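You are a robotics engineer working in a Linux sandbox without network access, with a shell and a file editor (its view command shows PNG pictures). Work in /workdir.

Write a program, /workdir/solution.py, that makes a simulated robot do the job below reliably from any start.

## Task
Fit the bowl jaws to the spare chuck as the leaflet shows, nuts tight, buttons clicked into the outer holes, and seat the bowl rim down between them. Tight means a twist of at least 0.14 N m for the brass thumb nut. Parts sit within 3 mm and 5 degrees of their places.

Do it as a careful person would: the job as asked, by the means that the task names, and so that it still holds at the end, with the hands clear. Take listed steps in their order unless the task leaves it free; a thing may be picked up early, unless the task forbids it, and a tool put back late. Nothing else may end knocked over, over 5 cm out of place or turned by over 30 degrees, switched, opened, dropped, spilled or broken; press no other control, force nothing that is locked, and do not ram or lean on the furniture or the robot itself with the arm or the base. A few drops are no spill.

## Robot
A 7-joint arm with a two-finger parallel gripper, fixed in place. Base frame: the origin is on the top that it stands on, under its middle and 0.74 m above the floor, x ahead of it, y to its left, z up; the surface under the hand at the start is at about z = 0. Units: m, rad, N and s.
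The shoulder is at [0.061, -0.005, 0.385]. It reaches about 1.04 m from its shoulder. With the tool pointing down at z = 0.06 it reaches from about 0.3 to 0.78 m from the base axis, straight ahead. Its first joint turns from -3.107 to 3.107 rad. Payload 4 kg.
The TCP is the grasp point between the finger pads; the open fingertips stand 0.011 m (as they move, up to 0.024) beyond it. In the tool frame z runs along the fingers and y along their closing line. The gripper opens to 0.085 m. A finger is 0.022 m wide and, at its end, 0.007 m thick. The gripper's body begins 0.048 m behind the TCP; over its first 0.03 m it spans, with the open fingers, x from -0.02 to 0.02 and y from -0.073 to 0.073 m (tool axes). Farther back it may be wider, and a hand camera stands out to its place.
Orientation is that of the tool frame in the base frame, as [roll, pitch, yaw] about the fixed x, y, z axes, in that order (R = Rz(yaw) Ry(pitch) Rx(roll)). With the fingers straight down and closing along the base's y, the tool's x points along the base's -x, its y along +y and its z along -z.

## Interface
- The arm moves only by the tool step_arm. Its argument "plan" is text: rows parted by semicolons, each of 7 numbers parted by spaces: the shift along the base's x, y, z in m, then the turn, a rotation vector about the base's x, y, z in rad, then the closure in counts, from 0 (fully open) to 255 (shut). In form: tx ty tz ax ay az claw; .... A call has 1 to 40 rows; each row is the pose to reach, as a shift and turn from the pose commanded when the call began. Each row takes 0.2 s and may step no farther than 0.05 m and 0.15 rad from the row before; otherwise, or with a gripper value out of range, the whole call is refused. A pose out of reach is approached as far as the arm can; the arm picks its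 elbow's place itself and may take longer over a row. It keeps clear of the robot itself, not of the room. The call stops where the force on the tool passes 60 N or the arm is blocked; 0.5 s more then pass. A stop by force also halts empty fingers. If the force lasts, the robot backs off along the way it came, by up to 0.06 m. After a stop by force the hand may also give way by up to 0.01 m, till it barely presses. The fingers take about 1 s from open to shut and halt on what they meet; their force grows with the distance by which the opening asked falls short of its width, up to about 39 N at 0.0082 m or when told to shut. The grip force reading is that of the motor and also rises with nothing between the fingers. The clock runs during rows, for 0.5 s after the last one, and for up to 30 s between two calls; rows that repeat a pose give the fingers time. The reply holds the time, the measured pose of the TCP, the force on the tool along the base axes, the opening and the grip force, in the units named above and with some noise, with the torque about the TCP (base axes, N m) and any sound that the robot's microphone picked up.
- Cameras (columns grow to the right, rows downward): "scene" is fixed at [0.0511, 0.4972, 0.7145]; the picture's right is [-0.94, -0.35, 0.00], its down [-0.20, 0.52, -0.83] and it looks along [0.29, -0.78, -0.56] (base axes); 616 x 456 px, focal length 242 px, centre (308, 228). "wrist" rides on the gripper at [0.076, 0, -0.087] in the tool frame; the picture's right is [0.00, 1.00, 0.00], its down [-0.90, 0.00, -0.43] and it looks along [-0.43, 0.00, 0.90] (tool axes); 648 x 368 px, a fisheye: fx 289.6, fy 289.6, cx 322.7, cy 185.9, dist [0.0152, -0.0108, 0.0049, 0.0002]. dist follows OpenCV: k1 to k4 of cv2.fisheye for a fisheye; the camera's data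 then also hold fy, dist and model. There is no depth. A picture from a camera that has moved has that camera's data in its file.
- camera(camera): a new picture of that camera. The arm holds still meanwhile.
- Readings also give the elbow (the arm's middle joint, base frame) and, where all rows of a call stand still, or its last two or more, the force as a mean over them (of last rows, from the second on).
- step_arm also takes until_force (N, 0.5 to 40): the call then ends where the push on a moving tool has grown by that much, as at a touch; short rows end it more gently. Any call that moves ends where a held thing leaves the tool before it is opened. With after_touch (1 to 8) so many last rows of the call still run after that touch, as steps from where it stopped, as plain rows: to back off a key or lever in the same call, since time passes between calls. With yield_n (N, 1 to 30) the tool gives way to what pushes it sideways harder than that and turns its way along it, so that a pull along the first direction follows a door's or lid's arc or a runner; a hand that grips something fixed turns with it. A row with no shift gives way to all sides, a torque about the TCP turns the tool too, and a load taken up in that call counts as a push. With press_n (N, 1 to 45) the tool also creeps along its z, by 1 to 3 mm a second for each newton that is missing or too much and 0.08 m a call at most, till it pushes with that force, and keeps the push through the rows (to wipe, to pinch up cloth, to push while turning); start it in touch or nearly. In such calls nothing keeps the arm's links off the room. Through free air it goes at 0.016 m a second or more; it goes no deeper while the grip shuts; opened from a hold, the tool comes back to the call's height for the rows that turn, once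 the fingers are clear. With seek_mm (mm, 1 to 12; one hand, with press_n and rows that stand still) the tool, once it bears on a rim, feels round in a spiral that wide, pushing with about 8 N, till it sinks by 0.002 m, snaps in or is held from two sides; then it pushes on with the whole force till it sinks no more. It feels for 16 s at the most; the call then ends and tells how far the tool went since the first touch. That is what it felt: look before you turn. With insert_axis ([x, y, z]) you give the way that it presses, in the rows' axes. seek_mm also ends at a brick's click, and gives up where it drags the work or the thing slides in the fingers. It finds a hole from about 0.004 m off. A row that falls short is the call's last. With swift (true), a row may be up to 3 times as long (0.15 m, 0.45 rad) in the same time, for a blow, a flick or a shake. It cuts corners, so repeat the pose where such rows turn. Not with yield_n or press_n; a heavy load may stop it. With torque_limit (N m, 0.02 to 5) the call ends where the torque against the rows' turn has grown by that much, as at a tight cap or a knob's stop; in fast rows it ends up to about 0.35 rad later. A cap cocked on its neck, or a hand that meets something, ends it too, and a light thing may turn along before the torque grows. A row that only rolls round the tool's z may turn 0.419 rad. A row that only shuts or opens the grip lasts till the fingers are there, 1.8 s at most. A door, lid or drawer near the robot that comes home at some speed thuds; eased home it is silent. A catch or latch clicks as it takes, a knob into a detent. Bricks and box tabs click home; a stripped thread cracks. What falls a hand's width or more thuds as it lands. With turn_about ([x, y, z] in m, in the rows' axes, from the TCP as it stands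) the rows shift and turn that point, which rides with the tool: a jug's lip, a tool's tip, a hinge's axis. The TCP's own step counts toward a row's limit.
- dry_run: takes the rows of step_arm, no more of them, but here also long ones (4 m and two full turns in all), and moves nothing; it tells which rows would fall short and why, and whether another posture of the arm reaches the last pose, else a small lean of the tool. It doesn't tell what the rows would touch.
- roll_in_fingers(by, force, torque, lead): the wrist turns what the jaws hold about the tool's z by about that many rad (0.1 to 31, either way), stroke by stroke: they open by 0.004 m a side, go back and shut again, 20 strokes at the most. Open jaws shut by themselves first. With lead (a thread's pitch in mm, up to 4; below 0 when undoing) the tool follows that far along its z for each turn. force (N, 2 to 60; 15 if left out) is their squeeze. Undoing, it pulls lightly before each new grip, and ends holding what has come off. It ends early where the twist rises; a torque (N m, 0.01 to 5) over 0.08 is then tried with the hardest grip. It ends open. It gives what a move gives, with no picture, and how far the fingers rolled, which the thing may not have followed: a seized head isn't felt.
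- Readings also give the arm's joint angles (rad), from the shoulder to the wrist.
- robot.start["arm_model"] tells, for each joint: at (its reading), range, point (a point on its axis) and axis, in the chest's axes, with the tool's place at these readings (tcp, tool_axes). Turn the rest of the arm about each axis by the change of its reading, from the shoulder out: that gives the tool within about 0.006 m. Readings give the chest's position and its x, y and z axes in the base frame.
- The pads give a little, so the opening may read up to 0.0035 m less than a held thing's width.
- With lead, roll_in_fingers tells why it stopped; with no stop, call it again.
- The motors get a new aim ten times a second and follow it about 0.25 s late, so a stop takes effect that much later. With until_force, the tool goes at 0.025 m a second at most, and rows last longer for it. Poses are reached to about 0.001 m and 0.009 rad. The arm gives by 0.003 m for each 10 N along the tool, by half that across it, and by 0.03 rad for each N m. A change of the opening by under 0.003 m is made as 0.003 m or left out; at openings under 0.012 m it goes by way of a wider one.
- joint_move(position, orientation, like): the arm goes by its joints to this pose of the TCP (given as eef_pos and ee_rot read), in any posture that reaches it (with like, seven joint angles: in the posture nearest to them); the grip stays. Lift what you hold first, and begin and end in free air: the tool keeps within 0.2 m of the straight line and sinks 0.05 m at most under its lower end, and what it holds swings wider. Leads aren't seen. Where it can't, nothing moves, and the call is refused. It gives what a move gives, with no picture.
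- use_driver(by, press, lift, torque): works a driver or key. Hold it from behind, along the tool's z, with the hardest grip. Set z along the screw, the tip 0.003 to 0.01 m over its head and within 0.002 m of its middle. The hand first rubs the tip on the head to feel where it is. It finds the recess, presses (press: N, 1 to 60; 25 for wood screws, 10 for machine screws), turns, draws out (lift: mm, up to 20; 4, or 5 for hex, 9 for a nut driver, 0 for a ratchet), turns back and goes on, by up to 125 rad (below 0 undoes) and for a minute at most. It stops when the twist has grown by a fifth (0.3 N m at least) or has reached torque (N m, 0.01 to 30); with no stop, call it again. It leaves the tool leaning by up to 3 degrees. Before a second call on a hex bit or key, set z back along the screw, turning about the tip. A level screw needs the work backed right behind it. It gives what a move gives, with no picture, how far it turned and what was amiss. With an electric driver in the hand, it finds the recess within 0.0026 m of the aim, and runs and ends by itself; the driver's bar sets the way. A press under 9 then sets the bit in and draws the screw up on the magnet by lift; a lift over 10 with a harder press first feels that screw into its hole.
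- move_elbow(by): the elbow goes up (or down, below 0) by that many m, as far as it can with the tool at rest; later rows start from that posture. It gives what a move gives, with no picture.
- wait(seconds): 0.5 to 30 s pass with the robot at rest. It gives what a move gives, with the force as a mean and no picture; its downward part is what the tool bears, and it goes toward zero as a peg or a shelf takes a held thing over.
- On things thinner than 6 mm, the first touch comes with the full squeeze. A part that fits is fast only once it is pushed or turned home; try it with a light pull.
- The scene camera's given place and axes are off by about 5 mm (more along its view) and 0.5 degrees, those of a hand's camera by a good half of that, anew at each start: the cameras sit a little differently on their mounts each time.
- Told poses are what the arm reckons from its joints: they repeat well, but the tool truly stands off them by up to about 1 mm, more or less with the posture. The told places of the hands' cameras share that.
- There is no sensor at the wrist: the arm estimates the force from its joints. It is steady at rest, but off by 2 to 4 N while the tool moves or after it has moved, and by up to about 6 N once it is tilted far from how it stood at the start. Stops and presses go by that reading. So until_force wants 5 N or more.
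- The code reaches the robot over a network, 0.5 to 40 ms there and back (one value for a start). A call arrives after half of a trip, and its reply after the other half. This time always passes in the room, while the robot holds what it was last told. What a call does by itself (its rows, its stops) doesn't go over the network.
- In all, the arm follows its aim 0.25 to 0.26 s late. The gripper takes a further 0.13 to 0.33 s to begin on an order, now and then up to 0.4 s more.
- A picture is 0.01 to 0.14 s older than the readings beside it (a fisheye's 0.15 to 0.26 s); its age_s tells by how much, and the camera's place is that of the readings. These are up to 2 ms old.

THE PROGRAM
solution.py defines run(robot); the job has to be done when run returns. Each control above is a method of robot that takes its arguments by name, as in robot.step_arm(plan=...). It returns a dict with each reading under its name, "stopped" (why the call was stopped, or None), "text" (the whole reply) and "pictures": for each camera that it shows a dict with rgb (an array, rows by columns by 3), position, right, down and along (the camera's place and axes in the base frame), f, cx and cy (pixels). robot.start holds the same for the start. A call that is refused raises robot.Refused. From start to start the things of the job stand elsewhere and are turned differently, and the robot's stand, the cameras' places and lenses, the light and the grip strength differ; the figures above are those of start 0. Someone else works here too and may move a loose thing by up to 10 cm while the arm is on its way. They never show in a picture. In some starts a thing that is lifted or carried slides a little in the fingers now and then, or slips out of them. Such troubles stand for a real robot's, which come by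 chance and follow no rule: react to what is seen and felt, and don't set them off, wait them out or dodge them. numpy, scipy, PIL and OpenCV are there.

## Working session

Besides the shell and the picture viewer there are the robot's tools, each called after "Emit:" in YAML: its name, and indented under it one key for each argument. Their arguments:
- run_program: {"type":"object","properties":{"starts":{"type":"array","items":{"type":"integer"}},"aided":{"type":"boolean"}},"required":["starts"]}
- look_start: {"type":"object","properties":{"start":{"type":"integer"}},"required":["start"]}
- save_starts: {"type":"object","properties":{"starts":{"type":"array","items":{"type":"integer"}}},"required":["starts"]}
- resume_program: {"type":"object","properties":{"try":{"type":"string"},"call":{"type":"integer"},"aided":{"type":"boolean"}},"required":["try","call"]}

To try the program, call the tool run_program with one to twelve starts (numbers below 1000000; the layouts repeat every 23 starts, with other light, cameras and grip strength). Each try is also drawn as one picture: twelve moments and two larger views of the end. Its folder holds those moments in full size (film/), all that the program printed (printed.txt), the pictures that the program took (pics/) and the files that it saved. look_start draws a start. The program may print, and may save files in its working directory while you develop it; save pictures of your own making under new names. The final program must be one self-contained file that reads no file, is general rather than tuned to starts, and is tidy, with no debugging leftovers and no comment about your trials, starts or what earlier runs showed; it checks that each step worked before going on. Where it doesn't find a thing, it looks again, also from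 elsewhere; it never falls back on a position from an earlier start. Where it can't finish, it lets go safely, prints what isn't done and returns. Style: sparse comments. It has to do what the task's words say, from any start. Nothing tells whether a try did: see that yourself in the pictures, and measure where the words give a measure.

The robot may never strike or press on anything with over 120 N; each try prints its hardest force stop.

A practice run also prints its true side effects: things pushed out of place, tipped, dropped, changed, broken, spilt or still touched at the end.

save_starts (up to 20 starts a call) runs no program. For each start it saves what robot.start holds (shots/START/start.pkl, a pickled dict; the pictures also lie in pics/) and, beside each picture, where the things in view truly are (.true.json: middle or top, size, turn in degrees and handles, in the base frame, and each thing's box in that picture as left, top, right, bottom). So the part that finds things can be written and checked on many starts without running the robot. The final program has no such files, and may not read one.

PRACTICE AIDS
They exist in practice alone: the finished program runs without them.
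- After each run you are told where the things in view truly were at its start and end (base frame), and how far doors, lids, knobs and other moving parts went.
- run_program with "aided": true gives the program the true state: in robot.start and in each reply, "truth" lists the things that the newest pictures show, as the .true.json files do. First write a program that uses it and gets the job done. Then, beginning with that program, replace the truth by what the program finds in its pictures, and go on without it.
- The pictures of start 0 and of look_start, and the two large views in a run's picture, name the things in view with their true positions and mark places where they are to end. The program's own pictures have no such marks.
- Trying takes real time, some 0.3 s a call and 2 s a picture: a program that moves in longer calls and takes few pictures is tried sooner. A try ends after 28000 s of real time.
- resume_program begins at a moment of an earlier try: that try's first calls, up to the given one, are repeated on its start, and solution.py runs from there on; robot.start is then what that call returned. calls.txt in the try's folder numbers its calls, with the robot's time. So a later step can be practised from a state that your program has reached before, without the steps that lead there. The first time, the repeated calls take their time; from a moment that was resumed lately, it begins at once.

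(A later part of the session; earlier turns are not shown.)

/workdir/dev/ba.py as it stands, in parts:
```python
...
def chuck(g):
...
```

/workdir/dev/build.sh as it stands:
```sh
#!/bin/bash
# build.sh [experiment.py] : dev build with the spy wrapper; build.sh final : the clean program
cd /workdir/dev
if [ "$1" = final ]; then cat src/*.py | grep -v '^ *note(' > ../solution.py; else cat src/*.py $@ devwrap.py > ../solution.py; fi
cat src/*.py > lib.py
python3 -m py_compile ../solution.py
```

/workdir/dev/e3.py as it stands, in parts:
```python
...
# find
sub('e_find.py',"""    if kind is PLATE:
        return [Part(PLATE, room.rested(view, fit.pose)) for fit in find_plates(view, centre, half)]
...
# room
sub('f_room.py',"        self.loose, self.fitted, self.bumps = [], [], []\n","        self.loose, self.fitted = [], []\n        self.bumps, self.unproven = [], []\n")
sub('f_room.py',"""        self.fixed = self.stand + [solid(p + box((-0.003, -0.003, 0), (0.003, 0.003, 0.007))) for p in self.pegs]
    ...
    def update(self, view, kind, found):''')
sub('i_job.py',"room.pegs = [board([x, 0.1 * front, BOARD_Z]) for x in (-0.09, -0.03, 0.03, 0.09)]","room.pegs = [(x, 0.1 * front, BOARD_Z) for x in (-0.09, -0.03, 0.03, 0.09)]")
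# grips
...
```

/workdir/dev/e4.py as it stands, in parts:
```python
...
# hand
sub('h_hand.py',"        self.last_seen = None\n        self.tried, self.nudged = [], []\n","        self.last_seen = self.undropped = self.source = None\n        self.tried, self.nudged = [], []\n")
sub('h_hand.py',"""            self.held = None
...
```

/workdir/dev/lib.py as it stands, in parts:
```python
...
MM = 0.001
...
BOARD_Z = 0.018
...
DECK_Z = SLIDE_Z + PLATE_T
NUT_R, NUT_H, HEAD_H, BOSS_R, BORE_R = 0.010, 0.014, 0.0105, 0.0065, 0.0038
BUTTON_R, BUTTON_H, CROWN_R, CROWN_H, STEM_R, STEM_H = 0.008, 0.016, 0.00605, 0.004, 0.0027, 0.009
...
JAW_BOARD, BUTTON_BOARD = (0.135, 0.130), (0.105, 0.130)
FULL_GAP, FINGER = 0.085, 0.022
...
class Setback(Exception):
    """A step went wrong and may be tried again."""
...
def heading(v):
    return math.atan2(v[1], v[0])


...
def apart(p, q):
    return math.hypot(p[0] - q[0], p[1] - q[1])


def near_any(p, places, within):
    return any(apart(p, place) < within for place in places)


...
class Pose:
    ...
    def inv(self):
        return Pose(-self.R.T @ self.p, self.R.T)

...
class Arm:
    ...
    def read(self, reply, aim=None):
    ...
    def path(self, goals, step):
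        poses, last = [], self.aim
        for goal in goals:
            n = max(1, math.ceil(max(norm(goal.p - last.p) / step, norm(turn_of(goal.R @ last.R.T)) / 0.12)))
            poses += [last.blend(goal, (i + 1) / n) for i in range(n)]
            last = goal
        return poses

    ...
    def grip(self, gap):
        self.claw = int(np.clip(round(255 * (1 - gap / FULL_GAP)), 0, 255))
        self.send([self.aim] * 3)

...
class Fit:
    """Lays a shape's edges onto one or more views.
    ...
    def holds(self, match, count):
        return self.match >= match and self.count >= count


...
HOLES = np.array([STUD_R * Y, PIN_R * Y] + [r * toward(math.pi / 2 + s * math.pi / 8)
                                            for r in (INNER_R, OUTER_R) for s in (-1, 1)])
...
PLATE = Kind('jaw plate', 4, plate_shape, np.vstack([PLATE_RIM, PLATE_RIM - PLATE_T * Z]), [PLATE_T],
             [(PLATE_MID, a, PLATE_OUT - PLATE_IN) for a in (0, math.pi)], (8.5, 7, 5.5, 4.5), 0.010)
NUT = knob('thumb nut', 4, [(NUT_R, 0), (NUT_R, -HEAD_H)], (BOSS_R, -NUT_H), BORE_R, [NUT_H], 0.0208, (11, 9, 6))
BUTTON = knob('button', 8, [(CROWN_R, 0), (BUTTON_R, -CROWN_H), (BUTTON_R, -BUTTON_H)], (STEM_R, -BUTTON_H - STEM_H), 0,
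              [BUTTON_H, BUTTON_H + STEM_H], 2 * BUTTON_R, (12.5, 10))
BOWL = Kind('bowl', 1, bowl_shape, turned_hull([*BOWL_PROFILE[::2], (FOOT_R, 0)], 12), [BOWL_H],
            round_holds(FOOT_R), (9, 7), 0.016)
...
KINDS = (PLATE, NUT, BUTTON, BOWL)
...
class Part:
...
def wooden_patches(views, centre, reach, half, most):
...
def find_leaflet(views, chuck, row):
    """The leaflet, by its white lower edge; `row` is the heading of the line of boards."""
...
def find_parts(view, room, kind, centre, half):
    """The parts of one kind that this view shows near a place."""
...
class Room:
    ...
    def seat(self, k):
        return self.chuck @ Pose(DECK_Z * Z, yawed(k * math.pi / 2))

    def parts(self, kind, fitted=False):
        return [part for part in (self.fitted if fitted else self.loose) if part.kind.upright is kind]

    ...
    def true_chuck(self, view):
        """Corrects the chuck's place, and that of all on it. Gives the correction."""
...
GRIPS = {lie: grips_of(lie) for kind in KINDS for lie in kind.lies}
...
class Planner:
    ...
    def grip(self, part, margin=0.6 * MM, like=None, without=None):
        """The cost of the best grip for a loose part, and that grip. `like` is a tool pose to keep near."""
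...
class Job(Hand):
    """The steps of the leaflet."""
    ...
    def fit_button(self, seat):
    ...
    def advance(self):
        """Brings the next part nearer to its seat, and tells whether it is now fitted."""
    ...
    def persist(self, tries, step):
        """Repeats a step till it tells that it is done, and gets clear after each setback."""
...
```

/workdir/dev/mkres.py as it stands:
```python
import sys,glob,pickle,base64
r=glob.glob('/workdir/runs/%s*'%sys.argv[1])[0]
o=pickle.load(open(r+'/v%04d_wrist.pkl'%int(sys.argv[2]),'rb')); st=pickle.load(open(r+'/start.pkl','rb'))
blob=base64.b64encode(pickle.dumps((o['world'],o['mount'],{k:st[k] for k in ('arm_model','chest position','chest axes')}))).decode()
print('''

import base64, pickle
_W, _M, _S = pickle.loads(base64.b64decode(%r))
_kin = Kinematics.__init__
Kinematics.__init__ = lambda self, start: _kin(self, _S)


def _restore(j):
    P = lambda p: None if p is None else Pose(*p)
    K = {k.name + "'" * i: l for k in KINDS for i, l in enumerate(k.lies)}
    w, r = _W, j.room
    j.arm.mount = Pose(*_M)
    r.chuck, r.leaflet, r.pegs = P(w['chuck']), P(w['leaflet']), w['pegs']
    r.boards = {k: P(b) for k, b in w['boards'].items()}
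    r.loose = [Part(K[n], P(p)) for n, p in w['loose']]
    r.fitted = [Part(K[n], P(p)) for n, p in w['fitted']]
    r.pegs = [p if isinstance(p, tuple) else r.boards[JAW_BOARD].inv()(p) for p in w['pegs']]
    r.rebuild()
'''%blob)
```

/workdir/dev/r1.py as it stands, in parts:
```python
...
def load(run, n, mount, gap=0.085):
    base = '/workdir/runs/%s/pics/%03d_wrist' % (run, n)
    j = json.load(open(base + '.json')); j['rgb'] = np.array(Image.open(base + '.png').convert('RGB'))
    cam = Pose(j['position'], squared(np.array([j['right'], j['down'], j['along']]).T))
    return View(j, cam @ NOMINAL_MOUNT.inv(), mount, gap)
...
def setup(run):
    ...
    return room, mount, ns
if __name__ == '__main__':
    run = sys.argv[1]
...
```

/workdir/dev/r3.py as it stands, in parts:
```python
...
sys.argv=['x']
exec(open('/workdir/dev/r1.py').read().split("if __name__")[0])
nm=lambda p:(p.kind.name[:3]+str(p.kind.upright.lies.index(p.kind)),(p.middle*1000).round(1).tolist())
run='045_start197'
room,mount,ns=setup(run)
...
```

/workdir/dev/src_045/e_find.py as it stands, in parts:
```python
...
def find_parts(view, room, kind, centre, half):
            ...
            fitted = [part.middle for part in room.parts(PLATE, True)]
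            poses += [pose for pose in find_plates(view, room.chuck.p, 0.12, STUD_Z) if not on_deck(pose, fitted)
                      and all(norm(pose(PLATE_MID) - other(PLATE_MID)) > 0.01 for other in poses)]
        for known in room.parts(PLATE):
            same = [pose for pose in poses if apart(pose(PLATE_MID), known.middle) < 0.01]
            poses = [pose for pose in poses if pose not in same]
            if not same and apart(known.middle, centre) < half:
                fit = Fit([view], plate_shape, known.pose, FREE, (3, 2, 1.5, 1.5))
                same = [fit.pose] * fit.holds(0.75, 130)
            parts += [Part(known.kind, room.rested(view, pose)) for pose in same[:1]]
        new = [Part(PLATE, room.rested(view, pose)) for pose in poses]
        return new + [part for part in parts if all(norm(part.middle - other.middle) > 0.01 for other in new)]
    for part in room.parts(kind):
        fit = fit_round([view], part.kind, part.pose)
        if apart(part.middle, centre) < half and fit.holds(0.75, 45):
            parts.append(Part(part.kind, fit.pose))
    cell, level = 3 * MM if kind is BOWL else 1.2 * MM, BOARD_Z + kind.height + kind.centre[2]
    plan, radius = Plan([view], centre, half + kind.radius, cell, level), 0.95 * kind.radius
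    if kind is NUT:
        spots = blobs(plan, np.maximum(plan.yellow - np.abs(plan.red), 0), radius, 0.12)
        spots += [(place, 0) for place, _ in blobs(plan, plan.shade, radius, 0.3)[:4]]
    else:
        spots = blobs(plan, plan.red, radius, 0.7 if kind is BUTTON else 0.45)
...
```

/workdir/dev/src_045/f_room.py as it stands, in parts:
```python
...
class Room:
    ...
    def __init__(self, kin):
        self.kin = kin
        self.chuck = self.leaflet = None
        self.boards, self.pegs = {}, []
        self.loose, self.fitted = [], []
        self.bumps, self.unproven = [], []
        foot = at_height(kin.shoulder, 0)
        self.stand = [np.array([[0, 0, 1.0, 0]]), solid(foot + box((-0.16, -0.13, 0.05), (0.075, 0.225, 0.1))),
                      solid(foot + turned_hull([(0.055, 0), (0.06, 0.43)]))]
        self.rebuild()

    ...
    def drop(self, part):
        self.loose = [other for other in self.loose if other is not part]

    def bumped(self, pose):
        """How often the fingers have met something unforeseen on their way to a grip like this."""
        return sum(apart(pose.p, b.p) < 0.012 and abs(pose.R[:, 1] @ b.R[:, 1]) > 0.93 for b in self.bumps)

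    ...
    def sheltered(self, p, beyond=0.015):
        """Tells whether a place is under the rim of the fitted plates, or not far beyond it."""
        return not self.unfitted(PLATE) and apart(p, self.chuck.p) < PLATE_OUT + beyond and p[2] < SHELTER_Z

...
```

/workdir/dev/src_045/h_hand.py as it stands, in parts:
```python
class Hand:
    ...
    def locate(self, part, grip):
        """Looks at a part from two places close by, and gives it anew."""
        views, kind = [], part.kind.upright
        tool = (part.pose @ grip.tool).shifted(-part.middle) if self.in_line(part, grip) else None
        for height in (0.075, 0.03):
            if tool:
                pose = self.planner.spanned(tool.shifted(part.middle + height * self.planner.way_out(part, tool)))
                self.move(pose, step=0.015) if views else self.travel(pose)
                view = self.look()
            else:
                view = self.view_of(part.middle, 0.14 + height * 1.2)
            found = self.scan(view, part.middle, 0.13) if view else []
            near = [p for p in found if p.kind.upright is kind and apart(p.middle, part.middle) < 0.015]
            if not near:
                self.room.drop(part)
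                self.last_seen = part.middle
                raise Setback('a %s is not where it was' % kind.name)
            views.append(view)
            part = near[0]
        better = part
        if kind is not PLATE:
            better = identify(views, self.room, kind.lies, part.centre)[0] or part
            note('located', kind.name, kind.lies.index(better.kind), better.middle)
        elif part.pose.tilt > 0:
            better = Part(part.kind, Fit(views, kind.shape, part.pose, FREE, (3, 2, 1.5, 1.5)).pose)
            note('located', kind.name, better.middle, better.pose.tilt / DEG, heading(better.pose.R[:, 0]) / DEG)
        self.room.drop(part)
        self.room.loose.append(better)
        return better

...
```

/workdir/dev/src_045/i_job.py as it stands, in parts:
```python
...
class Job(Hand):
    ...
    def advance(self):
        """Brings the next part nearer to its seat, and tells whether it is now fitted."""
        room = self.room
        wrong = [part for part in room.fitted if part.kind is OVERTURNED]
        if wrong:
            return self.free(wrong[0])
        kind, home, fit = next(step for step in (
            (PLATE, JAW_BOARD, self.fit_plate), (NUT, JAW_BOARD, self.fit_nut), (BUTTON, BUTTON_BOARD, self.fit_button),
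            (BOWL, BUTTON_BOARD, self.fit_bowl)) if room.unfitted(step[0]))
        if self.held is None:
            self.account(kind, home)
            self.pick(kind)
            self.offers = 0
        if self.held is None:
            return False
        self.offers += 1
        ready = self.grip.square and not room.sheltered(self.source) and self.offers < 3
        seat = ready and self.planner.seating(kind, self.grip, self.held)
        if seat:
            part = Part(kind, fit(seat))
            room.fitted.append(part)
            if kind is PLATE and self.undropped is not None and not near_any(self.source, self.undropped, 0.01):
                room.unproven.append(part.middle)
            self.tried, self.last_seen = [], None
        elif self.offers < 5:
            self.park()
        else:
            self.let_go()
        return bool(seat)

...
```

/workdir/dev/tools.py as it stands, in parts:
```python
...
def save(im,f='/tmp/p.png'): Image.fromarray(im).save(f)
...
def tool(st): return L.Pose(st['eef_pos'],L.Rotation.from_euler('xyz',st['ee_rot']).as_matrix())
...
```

```bash
cd /workdir/dev; python3 - <<'E'
def sub(f, a, b):
    s = open('src/' + f).read(); assert s.count(a) == 1, (f, a, s.count(a)); open('src/' + f, 'w').write(s.replace(a, b))
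sub('e_find.py', "same = [fit.pose] * fit.holds(0.75, 130)", "same = [fit.pose] * fit.holds(room.proof(known), 130)")
sub('e_find.py', "< half and fit.holds(0.75, 45):", "< half and fit.holds(room.proof(part), 45):")
sub('f_room.py', "self.bumps, self.unproven = [], []", "self.bumps, self.unproven, self.missed = [], [], []")
sub('f_room.py', "    def bumped(self, pose):", '''    def proof(self, part):
        """The match that shows a part to be still there: less where glare has hidden it and it was found again."""
        return 0.43 if near_any(part.middle, self.missed, 5 * MM) else 0.75

    def bumped(self, pose):''')
sub('h_hand.py', """                self.room.drop(part)
                self.last_seen = part.middle
                raise Setback('a %s is not where""", """                self.room.drop(part)
                self.room.missed.append(part.middle)
                self.last_seen = part.middle
                raise Setback('a %s is not where""")
sub('i_job.py', "        ready = self.grip.square and not room.sheltered(self.source) and self.offers < 3\n",
"""        # What comes from under the plates or out of their holes may sit askew in the fingers.
        askew = room.sheltered(self.source) or (kind is BUTTON and self.source[2] > DECK_Z)
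        ready = self.grip.square and not askew and self.offers < 3
""")
E
diff -r src_045 src; cd ..; python3 - <<'E'
import glob,os
ns=sorted(int(os.path.basename(f).split('_')[0]) for f in glob.glob('runs/045_start207/pics/*wrist.png'))[1:]
cs=[l.split() for l in open('runs/045_start207/calls.txt') if l.strip().endswith('camera')]
print(len(ns),len(cs))
print([(n,c[0],c[1]) for n,c in zip(ns,cs) if 470<n<700])
E
```

```text
diff -r src_045/e_find.py src/e_find.py
192c192
<                 same = [fit.pose] * fit.holds(0.75, 130)
---
>                 same = [fit.pose] * fit.holds(room.proof(known), 130)
198c198
<         if apart(part.middle, centre) < half and fit.holds(0.75, 45):
---
>         if apart(part.middle, centre) < half and fit.holds(room.proof(part), 45):
diff -r src_045/f_room.py src/f_room.py
35c35
<         self.bumps, self.unproven = [], []
---
>         self.bumps, self.unproven, self.missed = [], [], []
65a66,69
> 
>     def proof(self, part):
>         """The match that shows a part to be still there: less where glare has hidden it and it was found again."""
>         return 0.43 if near_any(part.middle, self.missed, 5 * MM) else 0.75
diff -r src_045/h_hand.py src/h_hand.py
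142a143
>                 self.room.missed.append(part.middle)
diff -r src_045/i_job.py src/i_job.py
290c290,292
<         ready = self.grip.square and not room.sheltered(self.source) and self.offers < 3
---
>         # What comes from under the plates or out of their holes may sit askew in the fingers.
>         askew = room.sheltered(self.source) or (kind is BUTTON and self.source[2] > DECK_Z)
>         ready = self.grip.square and not askew and self.offers < 3
141 141
[(472, '417', '1539.1'), (478, '423', '1545.4'), (481, '426', '1548.9'), (492, '437', '1565.3'), (495, '440', '1567.9'), (512, '457', '1588.3'), (518, '463', '1595.4'), (521, '466', '1599.0'), (532, '477', '1615.5'), (536, '480', '1618.1'), (562, '506', '1648.5'), (597, '541', '1691.0'), (600, '544', '1695.2'), (610, '553', '1709.5'), (613, '556', '1712.1'), (639, '582', '1743.7'), (674, '617', '1785.7'), (677, '620', '1789.8'), (687, '629', '1803.5'), (690, '632', '1806.1')]
```

Emit:
save_starts:
  starts: [207]

```text
shots/207: start.pkl, pics/000_scene.true.json, pics/000_wrist.true.json
```

```bash
cd /workdir/dev; cat > r4.py <<'E'
import sys, base64
sys.argv=['x','y','/tmp/clean_new.py']
exec(open('/workdir/dev/r1.py').read().split("if __name__")[0])
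nm=lambda p:(p.kind.name[:3]+str(p.kind.upright.lies.index(p.kind)),(p.middle*1000).round(1).tolist())
# the fainter fit on the washed-out views
run='045_start197'
room,mount,ns=setup(run)
v=load(run,50,mount)
pl=[p for p in find_parts(v,room,PLATE,room.boards[JAW_BOARD].p,0.2) if apart(p.middle,np.array([.584,-.33,0]))<0.01][0]
for n,part in [(55,pl),(102,pl)]+[(n,Part(NUT,Pose([*p,0.032]))) for n,p in [(294,(.721,-.191)),(306,(.7815,-.2713)),(378,(.721,-.191)),(447,(.721,-.191)),(458,(.721,-.191)),(470,(.721,-.191)),(447,(.7815,-.2713)),(447,(.739,-.229))]]+[(235,pl)]:
    v=load(run,n,mount,0.055); res=[]
    for missed in ([],[part.middle]):
        room.loose,room.missed=[part],missed
        res.append([nm(p) for p in find_parts(v,room,part.kind,part.middle,0.13) if apart(p.middle,part.middle)<0.015])
    print(n,nm(part),res)
# state of 207 at call 506
run='045_start207'
room,mount,ns=setup(run)
views=[load(run,n,mount) for n in ns[2:8]]
patches=wooden_patches(views,room.chuck.p,0.38,BUTTON_BOARD,3)
room.leaflet=find_leaflet(views,room.chuck,heading(patches[0].p-room.chuck.p)).pose
board=room.boards[JAW_BOARD]
front=np.sign(sum(board.inv()(nut.middle)[1] for nut in room.parts(NUT)))
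room.pegs=[(x,0.1*front,BOARD_Z) for x in (-0.09,-0.03,0.03,0.09)]
room.loose=room.parts(BOWL)
room.fitted=[Part(PLATE,room.seat(k)) for k in range(4)]
v=load(run,472,mount,0.032); room.true_chuck(v)
room.fitted=[Part(PLATE,Fit([v],deck_shape,p.pose,[0.0006,0.0006,0,0,0,0.02],(2,1.5)).pose) for p in room.fitted]
room.fitted+=[Part(NUT,Pose(room.seat(k)(HOLES[0]+NUT_H*Z))) for k in range(4)]
seats=[Pose(p.pose(h+BUTTON_H*Z)) for p in room.parts(PLATE,True) for h in HOLES[4:]]
t1,t2=load(run,495,mount).tool.p,load(run,536,mount).tool.p
room.fitted.append(Part(BUTTON,min(seats,key=lambda s:apart(s.p,t1))))
room.loose+=[p for p in find_parts(load(run,518,mount,0.055),room,BUTTON,room.boards[BUTTON_BOARD].p,0.2) if apart(p.middle,load(run,521,mount).tool.p)>0.01 and p.middle[2]<0.05]
print([nm(p) for p in room.loose],[nm(p) for p in room.fitted],t2,min(seats,key=lambda s:apart(s.p,t2)).p)
P=lambda p:(p.p,p.R)
world=dict(chuck=P(room.chuck),leaflet=P(room.leaflet),boards={k:P(b) for k,b in room.boards.items()},pegs=room.pegs,
  loose=[(p.kind.name+"'"*p.kind.upright.lies.index(p.kind),P(p.pose)) for p in room.loose],fitted=[(p.kind.name,P(p.pose)) for p in room.fitted])
os.makedirs('/workdir/runs/state207',exist_ok=True)
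pickle.dump(dict(world=world,mount=P(mount)),open('/workdir/runs/state207/v0506_wrist.pkl','wb'))
pickle.dump(pickle.load(open('/workdir/shots/207/start.pkl','rb')),open('/workdir/runs/state207/start.pkl','wb'))
E
cat src/*.py | grep -v '^ *note(' > /tmp/clean_new.py; python3 r4.py; cat ex27.py | cut -c1-200 | head -60; grep -n "note(" src/i_job.py
```

```text
cal 0.8974984746796827 [('jaw plate', array([ 0.7513, -0.3558,  0.028 ])), ('jaw plate', array([ 0.7023, -0.4762,  0.028 ])), ('thumb nut', array([ 0.7218, -0.1888,  0.032 ])), ('thumb nut', array([ 0.7402, -0.2292,  0.032 ])), ('thumb nut', array([ 0.8245, -0.3135,  0.032 ])), ('thumb nut', array([ 0.7817, -0.2711,  0.032 ]))]
55 ('jaw0', [584.4, -330.2, 28.0]) [[], [('jaw0', [585.4, -330.2, 30.6])]]
102 ('jaw0', [584.4, -330.2, 28.0]) [[], [('jaw0', [585.3, -330.3, 31.1])]]
294 ('thu0', [721.0, -191.0, 32.0]) [[], [('thu0', [720.3, -191.3, 32.0])]]
306 ('thu0', [781.5, -271.3, 32.0]) [[], [('thu0', [781.1, -271.7, 32.0])]]
378 ('thu0', [721.0, -191.0, 32.0]) [[], [('thu0', [720.3, -191.2, 32.0])]]
447 ('thu0', [721.0, -191.0, 32.0]) [[], [('thu0', [721.2, -190.6, 32.0])]]
458 ('thu0', [721.0, -191.0, 32.0]) [[], [('thu0', [719.8, -190.7, 32.0])]]
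470 ('thu0', [721.0, -191.0, 32.0]) [[], [('thu0', [720.7, -191.0, 32.0])]]
447 ('thu0', [781.5, -271.3, 32.0]) [[], []]
447 ('thu0', [739.0, -229.0, 32.0]) [[], []]
235 ('jaw0', [584.4, -330.2, 28.0]) [[], []]
cal 0.916310323762981 [('jaw plate', array([ 0.7511, -0.2858,  0.028 ])), ('jaw plate', array([ 0.5842, -0.2604,  0.028 ])), ('jaw plate', array([ 0.6231, -0.1676,  0.028 ])), ('jaw plate', array([ 0.7266, -0.4169,  0.0252])), ('thumb nut', array([ 0.8235, -0.2441,  0.032 ])), ('thumb nut', array([ 0.7383, -0.1588,  0.032 ])), ('thumb nut', array([ 0.7804, -0.2182,  0.032 ])), ('thumb nut', array([ 0.6961, -0.1178,  0.032 ]))]
[('bow0', [284.9, 41.5, 74.0]), ('but0', [356.5, 204.0, 34.0]), ('but0', [351.8, 133.2, 34.0]), ('but0', [389.6, 166.2, 34.0]), ('but0', [417.8, 57.9, 34.0]), ('but0', [422.5, 128.5, 34.0]), ('but1', [257.5, -133.3, 16.0])] [('jaw0', [464.5, -33.7, 90.0]), ('jaw0', [469.6, -100.8, 90.0]), ('jaw0', [537.0, -95.1, 90.0]), ('jaw0', [531.5, -28.6, 90.0]), ('thu0', [475.5, -43.2, 104.0]), ('thu0', [479.2, -89.7, 104.0]), ('thu0', [525.7, -86.1, 104.0]), ('thu0', [522.1, -39.5, 104.0]), ('but0', [442.6, -94.1, 106.0])] [ 0.5581 -0.0349  0.1321] [ 0.5586 -0.0353  0.106 ]


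import base64, pickle
_W, _M, _S = pickle.loads(base64.b64decode('gASVThMAAAAAAAB9lCiMBWNodWNrlIwWbnVtcHkuX2NvcmUubXVsdGlhcnJheZSMDF9yZWNvbnN0cnVjdJSTlIwFbnVtcHmUjAduZGFycmF5lJOUSwCFlEMBYpSHlFKUKEsBSwOFlGgFjAVkdHlwZZSTlIwC
_kin = Kinematics.__init__
Kinematics.__init__ = lambda self, start: _kin(self, _S)


def _restore(j):
    P = lambda p: None if p is None else Pose(*p)
    K = {k.name + "'" * i: l for k in KINDS for i, l in enumerate(k.lies)}
    w, r = _W, j.room
    j.arm.mount = Pose(*_M)
    r.chuck, r.leaflet, r.pegs = P(w['chuck']), P(w['leaflet']), w['pegs']
    r.boards = {k: P(b) for k, b in w['boards'].items()}
    r.loose = [Part(K[n], P(p)) for n, p in w['loose']]
    r.fitted = [Part(K[n], P(p)) for n, p in w['fitted']]
    r.pegs = [p if isinstance(p, tuple) else r.boards[JAW_BOARD].inv()(p) for p in w['pegs']]
    r.rebuild()



def _do(self):
    _restore(self)
    self.arm.claw = 0
    self.last_seen = self.arm.pose.p
    print([len(self.room.parts(k, True)) for k in KINDS], [len(self.room.parts(k)) for k in KINDS])
    self.persist(12, self.advance)


Job.do = _do
34:        note('cal', fit.match, fit.pose.p)
64:        note('found', [len(room.parts(k)) for k in KINDS], room.leaflet is not None)
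74:            note('offer', (goal.p - view.tool.p) * 1000)
88:        note('lower', self.above(seat) * 1000, arm.force)
93:            note('seek', self.above(seat) * 1000, (arm.pose.p - before.p) * 1000, turn_of(arm.pose.R @ before.R.T) / DEG)
111:            note('inspect', kind.name, '%.2f %d' % (fit.match, fit.count), (fit.pose(foot) - seat.p) * 1000, fit.pose.tilt / DEG)
123:        note('confirm %.2f %.2f %d' % (flat.match, free.match, flat.count), (flat.pose(PLATE_MID) - seat(PLATE_MID)) * 1000, free.pose.tilt / DEG)
155:            note('roll', tight)
159:                note('roll', arm.stopped)
171:            note('undo', height * 1000, arm.gap, arm.stopped)
192:        note('pushed', (arm.pose.p[2] - floor) * 1000, since_click, load)
224:        note('reject', proud * 1000)
```

```bash
cd /workdir/dev; python3 mkres.py state207 506 > ex28.py; cat >> ex28.py <<'E'


def _do(self):
    _restore(self)
    arm = self.arm
    arm.claw = int(round(255 * (1 - arm.gap / FULL_GAP)))
    seat = min(self.planner.seats(BUTTON), key=lambda s: apart(s.p, arm.pose.p))
    self.kind, self.grip = BUTTON, GRIPS[BUTTON][0]
    # enter fit_button just after its first press
    self.offer, self.lower, self.release = (lambda s, h: s), (lambda *a: None), (lambda *a: None)
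    self.above = lambda s: 0.0
    def once(*a):
        for n in ('offer', 'lower', 'release', 'above', 'press'):
            delattr(self, n)
    self.press = lambda *a: None
    self.release = once
    first = [True]
    def step():
        if first:
            first.pop()
            self.room.fitted.append(Part(BUTTON, self.fit_button(seat)))
            return True
        return self.advance()
    self.persist(24, step)
    while any(map(self.room.unfitted, KINDS)):
        self.persist(24, self.advance)


Job.do = _do
E
./build.sh ex28.py && echo built
```

```text
built
```

Emit:
resume_program:
  try: "045_start207"
  call: 506

```text
start 207: the program ran to its end; ended at 2220 s after 411 calls; force stops 0; side effects: none; picture: runs/047_start207/film.png
truly, at the start (base frame, m): spare chuck middle [0.5, -0.064, 0.051], turned 139.0 degrees; jaw plate middle [0.751, -0.285, 0.023], turned 135.0 degrees; jaw plate middle [0.623, -0.167, 0.023], turned 126.0 degrees; jaw plate middle [0.725, -0.414, 0.021], turned 12.0 degrees; jaw plate middle [0.584, -0.26, 0.023], turned 135.0 degrees; turned bowl middle [0.285, 0.043, 0.046], turned 131.0 degrees; brass thumb nut middle [0.824, -0.244, 0.025], turned 135.0 degrees; rubber button middle [0.455, 0.091, 0.022], turned 131.0 degrees; rubber button middle [0.422, 0.129, 0.022], turned 131.0 degrees; brass thumb nut middle [0.781, -0.218, 0.025], turned -97.0 degrees; rubber button middle [0.389, 0.167, 0.022], turned 131.0 degrees; rubber button middle [0.356, 0.204, 0.022], turned 131.0 degrees; brass thumb nut middle [0.739, -0.159, 0.025], turned 135.0 degrees; rubber button middle [0.417, 0.058, 0.022], turned 131.0 degrees; rubber button middle [0.385, 0.096, 0.022], turned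 131.0 degrees; brass thumb nut middle [0.697, -0.117, 0.025], turned 135.0 degrees
truly, at the end (base frame, m): spare chuck middle [0.5, -0.064, 0.051], turned 139.0 degrees; jaw plate middle [0.465, -0.033, 0.085], turned 49.0 degrees; jaw plate middle [0.537, -0.095, 0.085], turned -131.0 degrees; jaw plate middle [0.531, -0.028, 0.085], turned -41.0 degrees; jaw plate middle [0.47, -0.1, 0.085], turned 139.0 degrees; turned bowl middle [0.501, -0.065, 0.118], turned 116.0 degrees; rubber button middle [0.443, -0.093, 0.093], turned 116.0 degrees; rubber button middle [0.558, -0.035, 0.093], turned 116.0 degrees; rubber button middle [0.563, -0.084, 0.094], turned 86.0 degrees; rubber button middle [0.471, -0.006, 0.094], turned 116.0 degrees; rubber button middle [0.439, -0.044, 0.093], turned 116.0 degrees; rubber button middle [0.521, -0.002, 0.094], turned 152.0 degrees; rubber button middle [0.53, -0.122, 0.094], turned 87.0 degrees; rubber button middle [0.48, -0.126, 0.094], turned 116.0 degrees; bowl jaws leaflet middle [0.315, -0.273, 0.133], turned 133.0 degrees; button board middle [0.33, 0.082, 0.009], turned 131.0 degrees
[31] Trying again: a button has not clicked in.
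[57] Trying again: a button is not where it was.
[408] The jaws are fitted and the bowl is seated.
```

```bash
cd /workdir; ls runs | tail -5; grep -n "##" runs/047_start207/log.txt | head -70; echo; sed -n 1,70p runs/047_start207/log.txt | cut -c1-260
```

```text
045_start205
045_start206
045_start207
047_start207
state207
4:## sight 0.92 137 [-0.2038  0.0547]
5:## inspect button 0.86 72 [2.9711 0.2769 3.689 ] 8.4907
58:## pushed 6.5636 0 [-4.8  0.2 53.5]
65:## reject 4.2636
66:## Trying again: a button has not clicked in.
85:## located button 0 [ 0.5584 -0.0351  0.106 ]
86:## grip 0.016 0.0 0.0 True
99:## park [ 0.6482 -0.1211  0.043 ] [ 0.003   0.0004 -1.    ]
108:## parked [-0.1294 -0.0182 -4.5   ] [-1.   0.1  2.3]
120:## Trying again: a button is not where it was.
139:## located button 0 [0.4224 0.1287 0.034 ]
140:## grip 0.016 0.0 0.0 True
160:## feel 0.88 40 [-0.      0.1937 -0.1533] [-0.  0. -0.] 0.016
161:## sight 0.97 179 [-0.036  -0.1884]
162:## offer [ -0.0284   0.3199 -22.0991]
168:## feel 0.90 41 [-0.      0.1476 -0.0978] [-0.  0. -0.] 0.016
169:## sight 0.88 123 [0.0479 0.1565]
170:## offer [ 0.2195  0.0764 -0.4991]
175:## lower 6.7989 [-0.9  0.8  2. ]
196:## pushed 2.2989 3 [-1.5  0.  15.2]
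206:## sight 0.97 147 [ 0.0903 -0.1171]
207:## inspect button 0.85 72 [ 0.0902 -0.0274  0.3047] 0.7638
224:## located button 0 [0.3895 0.1663 0.034 ]
225:## grip 0.016 0.0 0.0 True
247:## feel 0.90 39 [0.     0.2657 0.6845] [ 0.  0. -0.] 0.0156
248:## sight 0.95 130 [-0.4079  0.4343]
249:## offer [ -0.2974   0.1763 -21.8005]
255:## feel 0.97 38 [-0.      0.1992  0.6767] [0. 0. 0.] 0.0156
256:## sight 1.00 31 [0.3811 0.0335]
257:## offer [ 0.0026 -0.3237 -0.0005]
262:## lower 6.9999 [-1.3  0.1  1.6]
285:## pushed 2.2999 3 [-1.8 -0.1 17.4]
295:## sight 1.00 48 [-0.0018  0.0202]
296:## inspect button 0.93 72 [ 0.1921 -0.3963 -0.3556] 0.278
313:## located button 0 [0.4175 0.058  0.034 ]
314:## grip 0.016 0.0 0.0 True
334:## feel 0.95 40 [ 0.      0.3428 -0.0978] [-0.  0. -0.] 0.016
335:## sight 0.98 353 [ 0.6123 -0.0454]
336:## offer [  0.7587   0.1122 -21.7995]
342:## feel 0.88 40 [ 0.      0.3441 -0.0956] [-0.  0. -0.] 0.016
343:## sight 0.95 321 [-0.1279  0.2155]
344:## offer [ 0.2308  0.1277 -0.1995]
349:## lower 7.0002 [-1.5 -0.5  2.7]
366:## pushed 2.5002 3 [-0.8  1.  11.7]
376:## sight 0.98 312 [-0.03   -0.1345]
377:## inspect button 0.96 72 [ 0.05   -0.2775  0.2413] 0.4989
394:## located button 0 [0.3517 0.1335 0.034 ]
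395:## grip 0.016 0.0 0.0 True
417:## feel 0.93 40 [-0.      0.2765  0.2062] [0. 0. 0.] 0.016
418:## sight 1.00 109 [-0.3853 -0.0738]
419:## offer [ -0.5366  -0.1154 -21.9994]
425:## feel 0.85 40 [-0.      0.2445  0.2666] [0. 0. 0.] 0.016
426:## sight 0.98 59 [-0.1836 -0.0134]
427:## offer [-0.2202 -0.3287  0.1006]
432:## lower 6.9994 [ 0.  -0.7  1.9]
453:## pushed 2.2994 3 [-0.9  0.3 15.4]
463:## sight 1.00 93 [0.0356 0.1814]
464:## inspect button 0.86 72 [-0.1004 -0.089  -0.1452] 1.2249
481:## located button 0 [0.3185 0.1711 0.034 ]
482:## grip 0.016 0.0 0.0 True
504:## feel 1.00 39 [0.     0.3161 0.573 ] [ 0. -0.  0.] 0.0156
505:## sight 1.00 173 [0.1391 0.0171]
506:## offer [  0.349    0.2274 -21.5999]
512:## feel 0.93 40 [0.     0.3248 0.4967] [ 0. -0.  0.] 0.0156
513:## sight 1.00 135 [ 0.3401 -0.0786]
514:## offer [ 0.4891 -0.2512  0.2001]
519:## lower 7.6992 [-0.1  1.1  0.8]
546:## pushed 1.5992 3 [-1.7  0.9 23.4]
556:## sight 0.93 161 [-0.1404  0.0043]
557:## inspect button 0.97 72 [ 0.1993 -0.1247 -0.1458] 0.2833

1 wait {'seconds': 0.5}
     -> time_s: 1671.5 | eef_pos: [0.5608, -0.0344, 0.1336] | ee_rot: [3.141, 0.007, -0.002] | contact_force: [0.1, 1.3, -0.2] | mean force: [0.08, 1.3, -0.18] | moment: [-0.12, 0.16, -0.06] | finger_gap: 0.0273 | grip_force: 0.0 | joint angles: [-0.075, 0.791
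2 camera wrist
## sight 0.92 137 [-0.2038  0.0547]
## inspect button 0.86 72 [2.9711 0.2769 3.689 ] 8.4907
3 joint_move {'position': [0.5583677001733319, -0.03524924394247646, 0.14592533792022586], 'orientation': [3.141592653589793, 0.0, -0.0020000000000000018], 'like': [-0.07326784357276142, 0.7605091565288593, 0.0, 1.6508367647011593, 1.6271201132792862e-05, 0.73
     -> time_s: 1672.3 | eef_pos: [0.5584, -0.035, 0.146] | ee_rot: [3.142, 0.005, -0.004] | contact_force: [-0.1, 1.0, 0.2] | moment: [-0.19, 0.11, -0.03] | finger_gap: 0.0273 | grip_force: 0.1 | joint angles: [-0.077, 0.763, -0.007, 1.644, 0.009, 0.74, 0.063
4 step_arm {'rows': (3, ' 0.00000 0.00000 0.00000 0.00000 0.00000 0.00000 255')}
     -> time_s: 1674.0 | eef_pos: [0.5586, -0.0349, 0.1461] | ee_rot: [3.142, 0.005, -0.004] | contact_force: [-0.3, 1.1, -0.1] | mean force: [-0.29, 1.06, -0.12] | moment: [-0.2, 0.08, -0.03] | finger_gap: 0.0 | grip_force: 27.3 | joint angles: [-0.077, 0.763
5 step_arm {'rows': (3, ' 0.00000 0.00000 -0.00600 0.00000 0.00000 0.00000 255')}
     -> time_s: 1675.2 | eef_pos: [0.5587, -0.0349, 0.1397] | ee_rot: [3.142, 0.005, -0.004] | contact_force: [-0.6, 0.6, 0.4] | mean force: [-0.52, 0.6, 0.3] | moment: [-0.2, -0.04, 0.04] | finger_gap: 0.0 | grip_force: 26.8 | joint angles: [-0.077, 0.775, -0
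6 step_arm {'until_force': 6, 'rows': (11, ' 0.00000 0.00000 -0.01000 0.00000 0.00000 0.00000 255')}
     -> time_s: 1677.6 | eef_pos: [0.5585, -0.0351, 0.1355] | ee_rot: [3.142, 0.005, -0.004] | contact_force: [-1.0, 0.5, 0.8] | moment: [-0.07, -0.19, 0.03] | finger_gap: 0.0 | grip_force: 27.0 | joint angles: [-0.077, 0.782, -0.007, 1.649, 0.009, 0.716, 0.06
7 step_arm {'rows': (3, ' -0.00006 -0.00002 -0.00150 0.00000 0.00000 0.00000 255')}
     -> time_s: 1678.7 | eef_pos: [0.5585, -0.0351, 0.1355] | ee_rot: [3.142, 0.005, -0.002] | contact_force: [-2.1, 0.6, 4.3] | mean force: [-2.1, 0.53, 4.11] | moment: [-0.06, -0.15, 0.02] | finger_gap: 0.0 | grip_force: 26.3 | joint angles: [-0.077, 0.782, 
8 step_arm {'rows': (3, ' -0.00023 0.00000 -0.00150 0.00000 0.00000 0.00000 255')}
     -> time_s: 1679.8 | eef_pos: [0.5586, -0.0351, 0.1354] | ee_rot: [3.142, 0.005, -0.002] | contact_force: [-2.8, 0.5, 6.3] | mean force: [-2.8, 0.54, 6.26] | moment: [-0.05, -0.14, 0.03] | finger_gap: 0.0 | grip_force: 26.6 | joint angles: [-0.077, 0.782, 
9 step_arm {'rows': (3, ' -0.00033 -0.00002 -0.00150 0.00000 0.00000 0.00000 255')}
     -> time_s: 1680.9 | eef_pos: [0.5585, -0.035, 0.1354] | ee_rot: [3.14, 0.003, -0.004] | contact_force: [-2.1, -0.1, 7.6] | mean force: [-2.1, -0.07, 7.63] | moment: [-0.07, -0.16, 0.02] | finger_gap: 0.0 | grip_force: 26.5 | joint angles: [-0.077, 0.782, 
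10 step_arm {'rows': (3, ' -0.00023 -0.00011 -0.00150 0.00000 0.00000 0.00000 255')}
     -> time_s: 1682.0 | eef_pos: [0.5585, -0.0351, 0.1354] | ee_rot: [3.141, -0.002, -0.001] | contact_force: [-2.1, 0.8, 10.8] | mean force: [-2.2, 0.81, 10.82] | moment: [-0.03, -0.13, 0.01] | finger_gap: 0.0 | grip_force: 26.9 | joint angles: [-0.077, 0.78
11 step_arm {'rows': (3, ' -0.00023 0.00003 -0.00150 0.00000 0.00000 0.00000 255')}
     -> time_s: 1683.1 | eef_pos: [0.5585, -0.0351, 0.1354] | ee_rot: [3.141, -0.002, -0.001] | contact_force: [-2.7, 0.8, 12.6] | mean force: [-2.68, 0.86, 12.59] | moment: [-0.02, -0.12, 0.02] | finger_gap: 0.0 | grip_force: 27.4 | joint angles: [-0.077, 0.7
12 step_arm {'rows': (3, ' -0.00031 0.00003 -0.00150 0.00000 0.00000 0.00000 255')}
     -> time_s: 1684.2 | eef_pos: [0.5587, -0.0351, 0.1353] | ee_rot: [3.141, -0.002, -0.001] | contact_force: [-3.7, 0.9, 16.2] | mean force: [-3.76, 0.89, 16.24] | moment: [-0.03, -0.09, 0.03] | finger_gap: 0.0 | grip_force: 26.6 | joint angles: [-0.077, 0.7
13 step_arm {'rows': (3, ' -0.00047 0.00005 -0.00150 0.00000 0.00000 0.00000 255')}
     -> time_s: 1685.3 | eef_pos: [0.5588, -0.035, 0.1353] | ee_rot: [3.14, -0.003, -0.001] | contact_force: [-3.5, 0.4, 17.7] | mean force: [-3.48, 0.35, 17.79] | moment: [-0.03, -0.1, 0.03] | finger_gap: 0.0 | grip_force: 27.2 | joint angles: [-0.077, 0.778,
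14 step_arm {'rows': (3, ' -0.00043 -0.00003 -0.00150 0.00000 0.00000 0.00000 255')}
     -> time_s: 1686.4 | eef_pos: [0.5588, -0.0351, 0.1352] | ee_rot: [3.142, -0.005, -0.002] | contact_force: [-3.9, 1.0, 21.1] | mean force: [-3.97, 1.12, 21.11] | moment: [0.0, -0.09, 0.03] | finger_gap: 0.0 | grip_force: 26.7 | joint angles: [-0.079, 0.778
15 step_arm {'rows': (3, ' -0.00050 0.00006 -0.00150 0.00000 0.00000 0.00000 255')}
     -> time_s: 1687.5 | eef_pos: [0.5589, -0.0351, 0.1352] | ee_rot: [3.14, -0.007, -0.002] | contact_force: [-3.7, 0.7, 22.6] | mean force: [-3.74, 0.66, 22.65] | moment: [-0.03, -0.09, 0.03] | finger_gap: 0.0 | grip_force: 26.9 | joint angles: [-0.077, 0.77
16 step_arm {'rows': (3, ' -0.00047 0.00002 -0.00150 0.00000 0.00000 0.00000 255')}
     -> time_s: 1688.6 | eef_pos: [0.559, -0.035, 0.1351] | ee_rot: [3.14, -0.009, -0.002] | contact_force: [-4.8, 0.7, 26.3] | mean force: [-4.87, 0.73, 26.16] | moment: [-0.02, -0.06, 0.03] | finger_gap: 0.0 | grip_force: 27.1 | joint angles: [-0.077, 0.778,
17 step_arm {'rows': (3, ' -0.00063 0.00002 -0.00150 0.00000 0.00000 0.00000 255')}
     -> time_s: 1689.7 | eef_pos: [0.559, -0.035, 0.135] | ee_rot: [3.14, -0.012, -0.002] | contact_force: [-3.9, 0.8, 27.4] | mean force: [-3.9, 0.83, 27.41] | moment: [-0.02, -0.07, 0.04] | finger_gap: 0.0 | grip_force: 27.3 | joint angles: [-0.077, 0.777, -
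18 step_arm {'rows': (3, ' -0.00050 0.00003 -0.00150 0.00000 0.00000 0.00000 255')}
     -> time_s: 1690.8 | eef_pos: [0.5593, -0.035, 0.1349] | ee_rot: [3.14, -0.012, -0.002] | contact_force: [-4.9, 0.9, 31.0] | mean force: [-4.99, 0.9, 30.95] | moment: [-0.03, -0.04, 0.04] | finger_gap: 0.0 | grip_force: 26.8 | joint angles: [-0.077, 0.777,
19 step_arm {'rows': (3, ' -0.00065 0.00005 -0.00150 0.00000 0.00000 0.00000 255')}
     -> time_s: 1691.9 | eef_pos: [0.5593, -0.0349, 0.1349] | ee_rot: [3.14, -0.014, -0.002] | contact_force: [-4.5, 0.3, 32.5] | mean force: [-4.52, 0.33, 32.54] | moment: [-0.04, -0.04, 0.04] | finger_gap: 0.0 | grip_force: 27.0 | joint angles: [-0.077, 0.77
20 step_arm {'rows': (3, ' -0.00058 -0.00005 -0.00150 0.00000 0.00000 0.00000 255')}
     -> time_s: 1693.0 | eef_pos: [0.5593, -0.035, 0.1348] | ee_rot: [3.14, -0.016, -0.002] | contact_force: [-4.2, 1.1, 34.0] | mean force: [-4.22, 1.07, 34.03] | moment: [-0.01, -0.05, 0.04] | finger_gap: 0.0 | grip_force: 26.9 | joint angles: [-0.079, 0.775
21 step_arm {'rows': (3, ' -0.00054 0.00007 -0.00150 0.00000 0.00000 0.00000 255')}
     -> time_s: 1694.1 | eef_pos: [0.5593, -0.035, 0.1347] | ee_rot: [3.14, -0.017, -0.002] | contact_force: [-4.1, 0.6, 37.2] | mean force: [-4.1, 0.58, 37.19] | moment: [-0.03, -0.05, 0.04] | finger_gap: 0.0 | grip_force: 27.2 | joint angles: [-0.077, 0.775,
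22 step_arm {'rows': (3, ' -0.00052 0.00000 -0.00150 0.00000 0.00000 0.00000 255')}
     -> time_s: 1695.2 | eef_pos: [0.5593, -0.0349, 0.1347] | ee_rot: [3.14, -0.017, -0.002] | contact_force: [-4.6, 0.6, 39.0] | mean force: [-4.69, 0.59, 39.05] | moment: [-0.02, -0.03, 0.04] | finger_gap: 0.0 | grip_force: 27.1 | joint angles: [-0.077, 0.77
23 step_arm {'rows': (3, ' -0.00060 0.00000 -0.00150 0.00000 0.00000 0.00000 255')}
     -> time_s: 1696.3 | eef_pos: [0.5593, -0.035, 0.1346] | ee_rot: [3.14, -0.023, -0.002] | contact_force: [-3.7, 0.8, 41.9] | mean force: [-3.92, 0.81, 41.98] | moment: [-0.02, -0.07, 0.03] | finger_gap: 0.0 | grip_force: 26.9 | joint angles: [-0.077, 0.773
24 step_arm {'rows': (3, ' -0.00047 0.00003 -0.00150 0.00000 0.00000 0.00000 255')}
     -> time_s: 1697.4 | eef_pos: [0.5593, -0.035, 0.1345] | ee_rot: [3.14, -0.023, -0.002] | contact_force: [-4.4, 0.8, 43.8] | mean force: [-4.39, 0.81, 43.85] | moment: [-0.01, -0.05, 0.04] | finger_gap: 0.0 | grip_force: 26.8 | joint angles: [-0.077, 0.773
25 step_arm {'rows': (3, ' -0.00057 0.00003 -0.00150 0.00000 0.00000 0.00000 255')}
     -> time_s: 1698.5 | eef_pos: [0.5591, -0.0351, 0.1342] | ee_rot: [3.14, -0.026, -0.002] | contact_force: [-3.9, 1.1, 46.8] | mean force: [-4.22, 1.08, 46.73] | moment: [0.0, -0.07, 0.04] | finger_gap: 0.0 | grip_force: 26.8 | joint angles: [-0.079, 0.771,
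26 step_arm {'rows': (3, ' -0.00050 0.00007 -0.00150 0.00000 0.00000 0.00000 255')}
     -> time_s: 1699.6 | eef_pos: [0.5591, -0.0352, 0.1341] | ee_rot: [3.14, -0.026, -0.002] | contact_force: [-4.5, 1.2, 48.7] | mean force: [-4.51, 1.2, 48.71] | moment: [0.0, -0.06, 0.03] | finger_gap: 0.0 | grip_force: 27.0 | joint angles: [-0.079, 0.771, 
27 step_arm {'rows': (3, ' -0.00058 0.00009 -0.00150 0.00000 0.00000 0.00000 255')}
     -> time_s: 1700.7 | eef_pos: [0.559, -0.0351, 0.134] | ee_rot: [3.14, -0.03, -0.002] | contact_force: [-4.2, 0.7, 50.3] | mean force: [-4.69, 0.96, 50.55] | moment: [-0.02, -0.08, 0.02] | finger_gap: 0.0 | grip_force: 26.9 | joint angles: [-0.079, 0.771, 
28 step_arm {'rows': (3, ' -0.00054 0.00002 -0.00150 0.00000 0.00000 0.00000 255')}
     -> time_s: 1701.8 | eef_pos: [0.559, -0.035, 0.1338] | ee_rot: [3.14, -0.03, -0.002] | contact_force: [-5.4, 0.8, 53.9] | mean force: [-5.39, 0.76, 53.89] | moment: [-0.03, -0.03, 0.02] | finger_gap: 0.0 | grip_force: 26.8 | joint angles: [-0.077, 0.771, 
## pushed 6.5636 0 [-4.8  0.2 53.5]
29 step_arm {'rows': (10, ' 0.01042 -0.00028 0.03130 0.00000 0.00000 0.00000 255')}
     -> time_s: 1704.3 | eef_pos: [0.5586, -0.0351, 0.1345] | ee_rot: [-3.142, 0.003, -0.004] | contact_force: [-1.7, 0.2, 3.0] | moment: [-0.01, -0.12, 0.01] | finger_gap: 0.0 | grip_force: 27.3 | joint angles: [-0.077, 0.784, -0.007, 1.651, 0.009, 0.71, 0.06
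30 step_arm {'rows': (5, ' -0.00063 -0.00025 0.01044 -0.00042 -0.00500 0.00200 255')}
     -> time_s: 1705.8 | eef_pos: [0.5581, -0.0352, 0.1438] | ee_rot: [3.142, -0.007, -0.002] | contact_force: [-0.1, 0.5, -0.4] | mean force: [0.17, 0.55, -0.57] | moment: [0.12, -0.02, -0.04] | finger_gap: 0.0 | grip_force: 27.1 | joint angles: [-0.079, 0.76
31 step_arm {'rows': (3, ' 0.00000 0.00000 0.00000 0.00000 0.00000 0.00000 165')}
     -> time_s: 1707.5 | eef_pos: [0.5581, -0.0352, 0.1437] | ee_rot: [3.142, -0.007, -0.002] | contact_force: [0.0, 0.5, -0.5] | mean force: [-0.07, 0.5, -0.45] | moment: [0.12, -0.02, -0.04] | finger_gap: 0.03 | grip_force: 0.1 | joint angles: [-0.079, 0.761
## reject 4.2636
## Trying again: a button has not clicked in.
32 wait {'seconds': 0.5}
     -> time_s: 1708.5 | eef_pos: [0.5581, -0.0352, 0.1437] | ee_rot: [3.142, -0.007, -0.002] | contact_force: [0.0, 0.5, -0.4] | mean force: [-0.07, 0.51, -0.46] | moment: [0.12, -0.02, -0.04] | finger_gap: 0.03 | grip_force: 0.0 | joint angles: [-0.079, 0.76
33 step_arm {'rows': (3, ' 0.00000 0.00000 0.00000 0.00000 0.00000 0.00000 165')}
     -> time_s: 1709.6 | eef_pos: [0.5581, -0.0352, 0.1437] | ee_rot: [3.142, -0.007, -0.002] | contact_force: [-0.1, 0.6, -0.4] | mean force: [-0.06, 0.51, -0.48] | moment: [0.11, -0.02, -0.04] | finger_gap: 0.03 | grip_force: 0.1 | joint angles: [-0.079, 0.7
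```

```bash
cd /workdir; python3 - <<'E'
from PIL import Image, ImageDraw
import glob,os,pickle
fs=sorted(glob.glob('runs/047_start207/v*_wrist.pkl'))[:25]
W,H,cols=324,184,5
im=Image.new('RGB',(W*cols,H*((len(fs)+cols-1)//cols)))
for i,f in enumerate(fs):
    p=Image.fromarray(pickle.load(open(f,'rb'))['pic']['rgb'][...,:3]).resize((W,H),Image.LANCZOS)
    ImageDraw.Draw(p).text((5,5),os.path.basename(f)[1:5],fill=(0,0,255))
    im.paste(p,((i%cols)*W,(i//cols)*H))
im.save('/tmp/r207.png')
E
```

```text
(no output)
```

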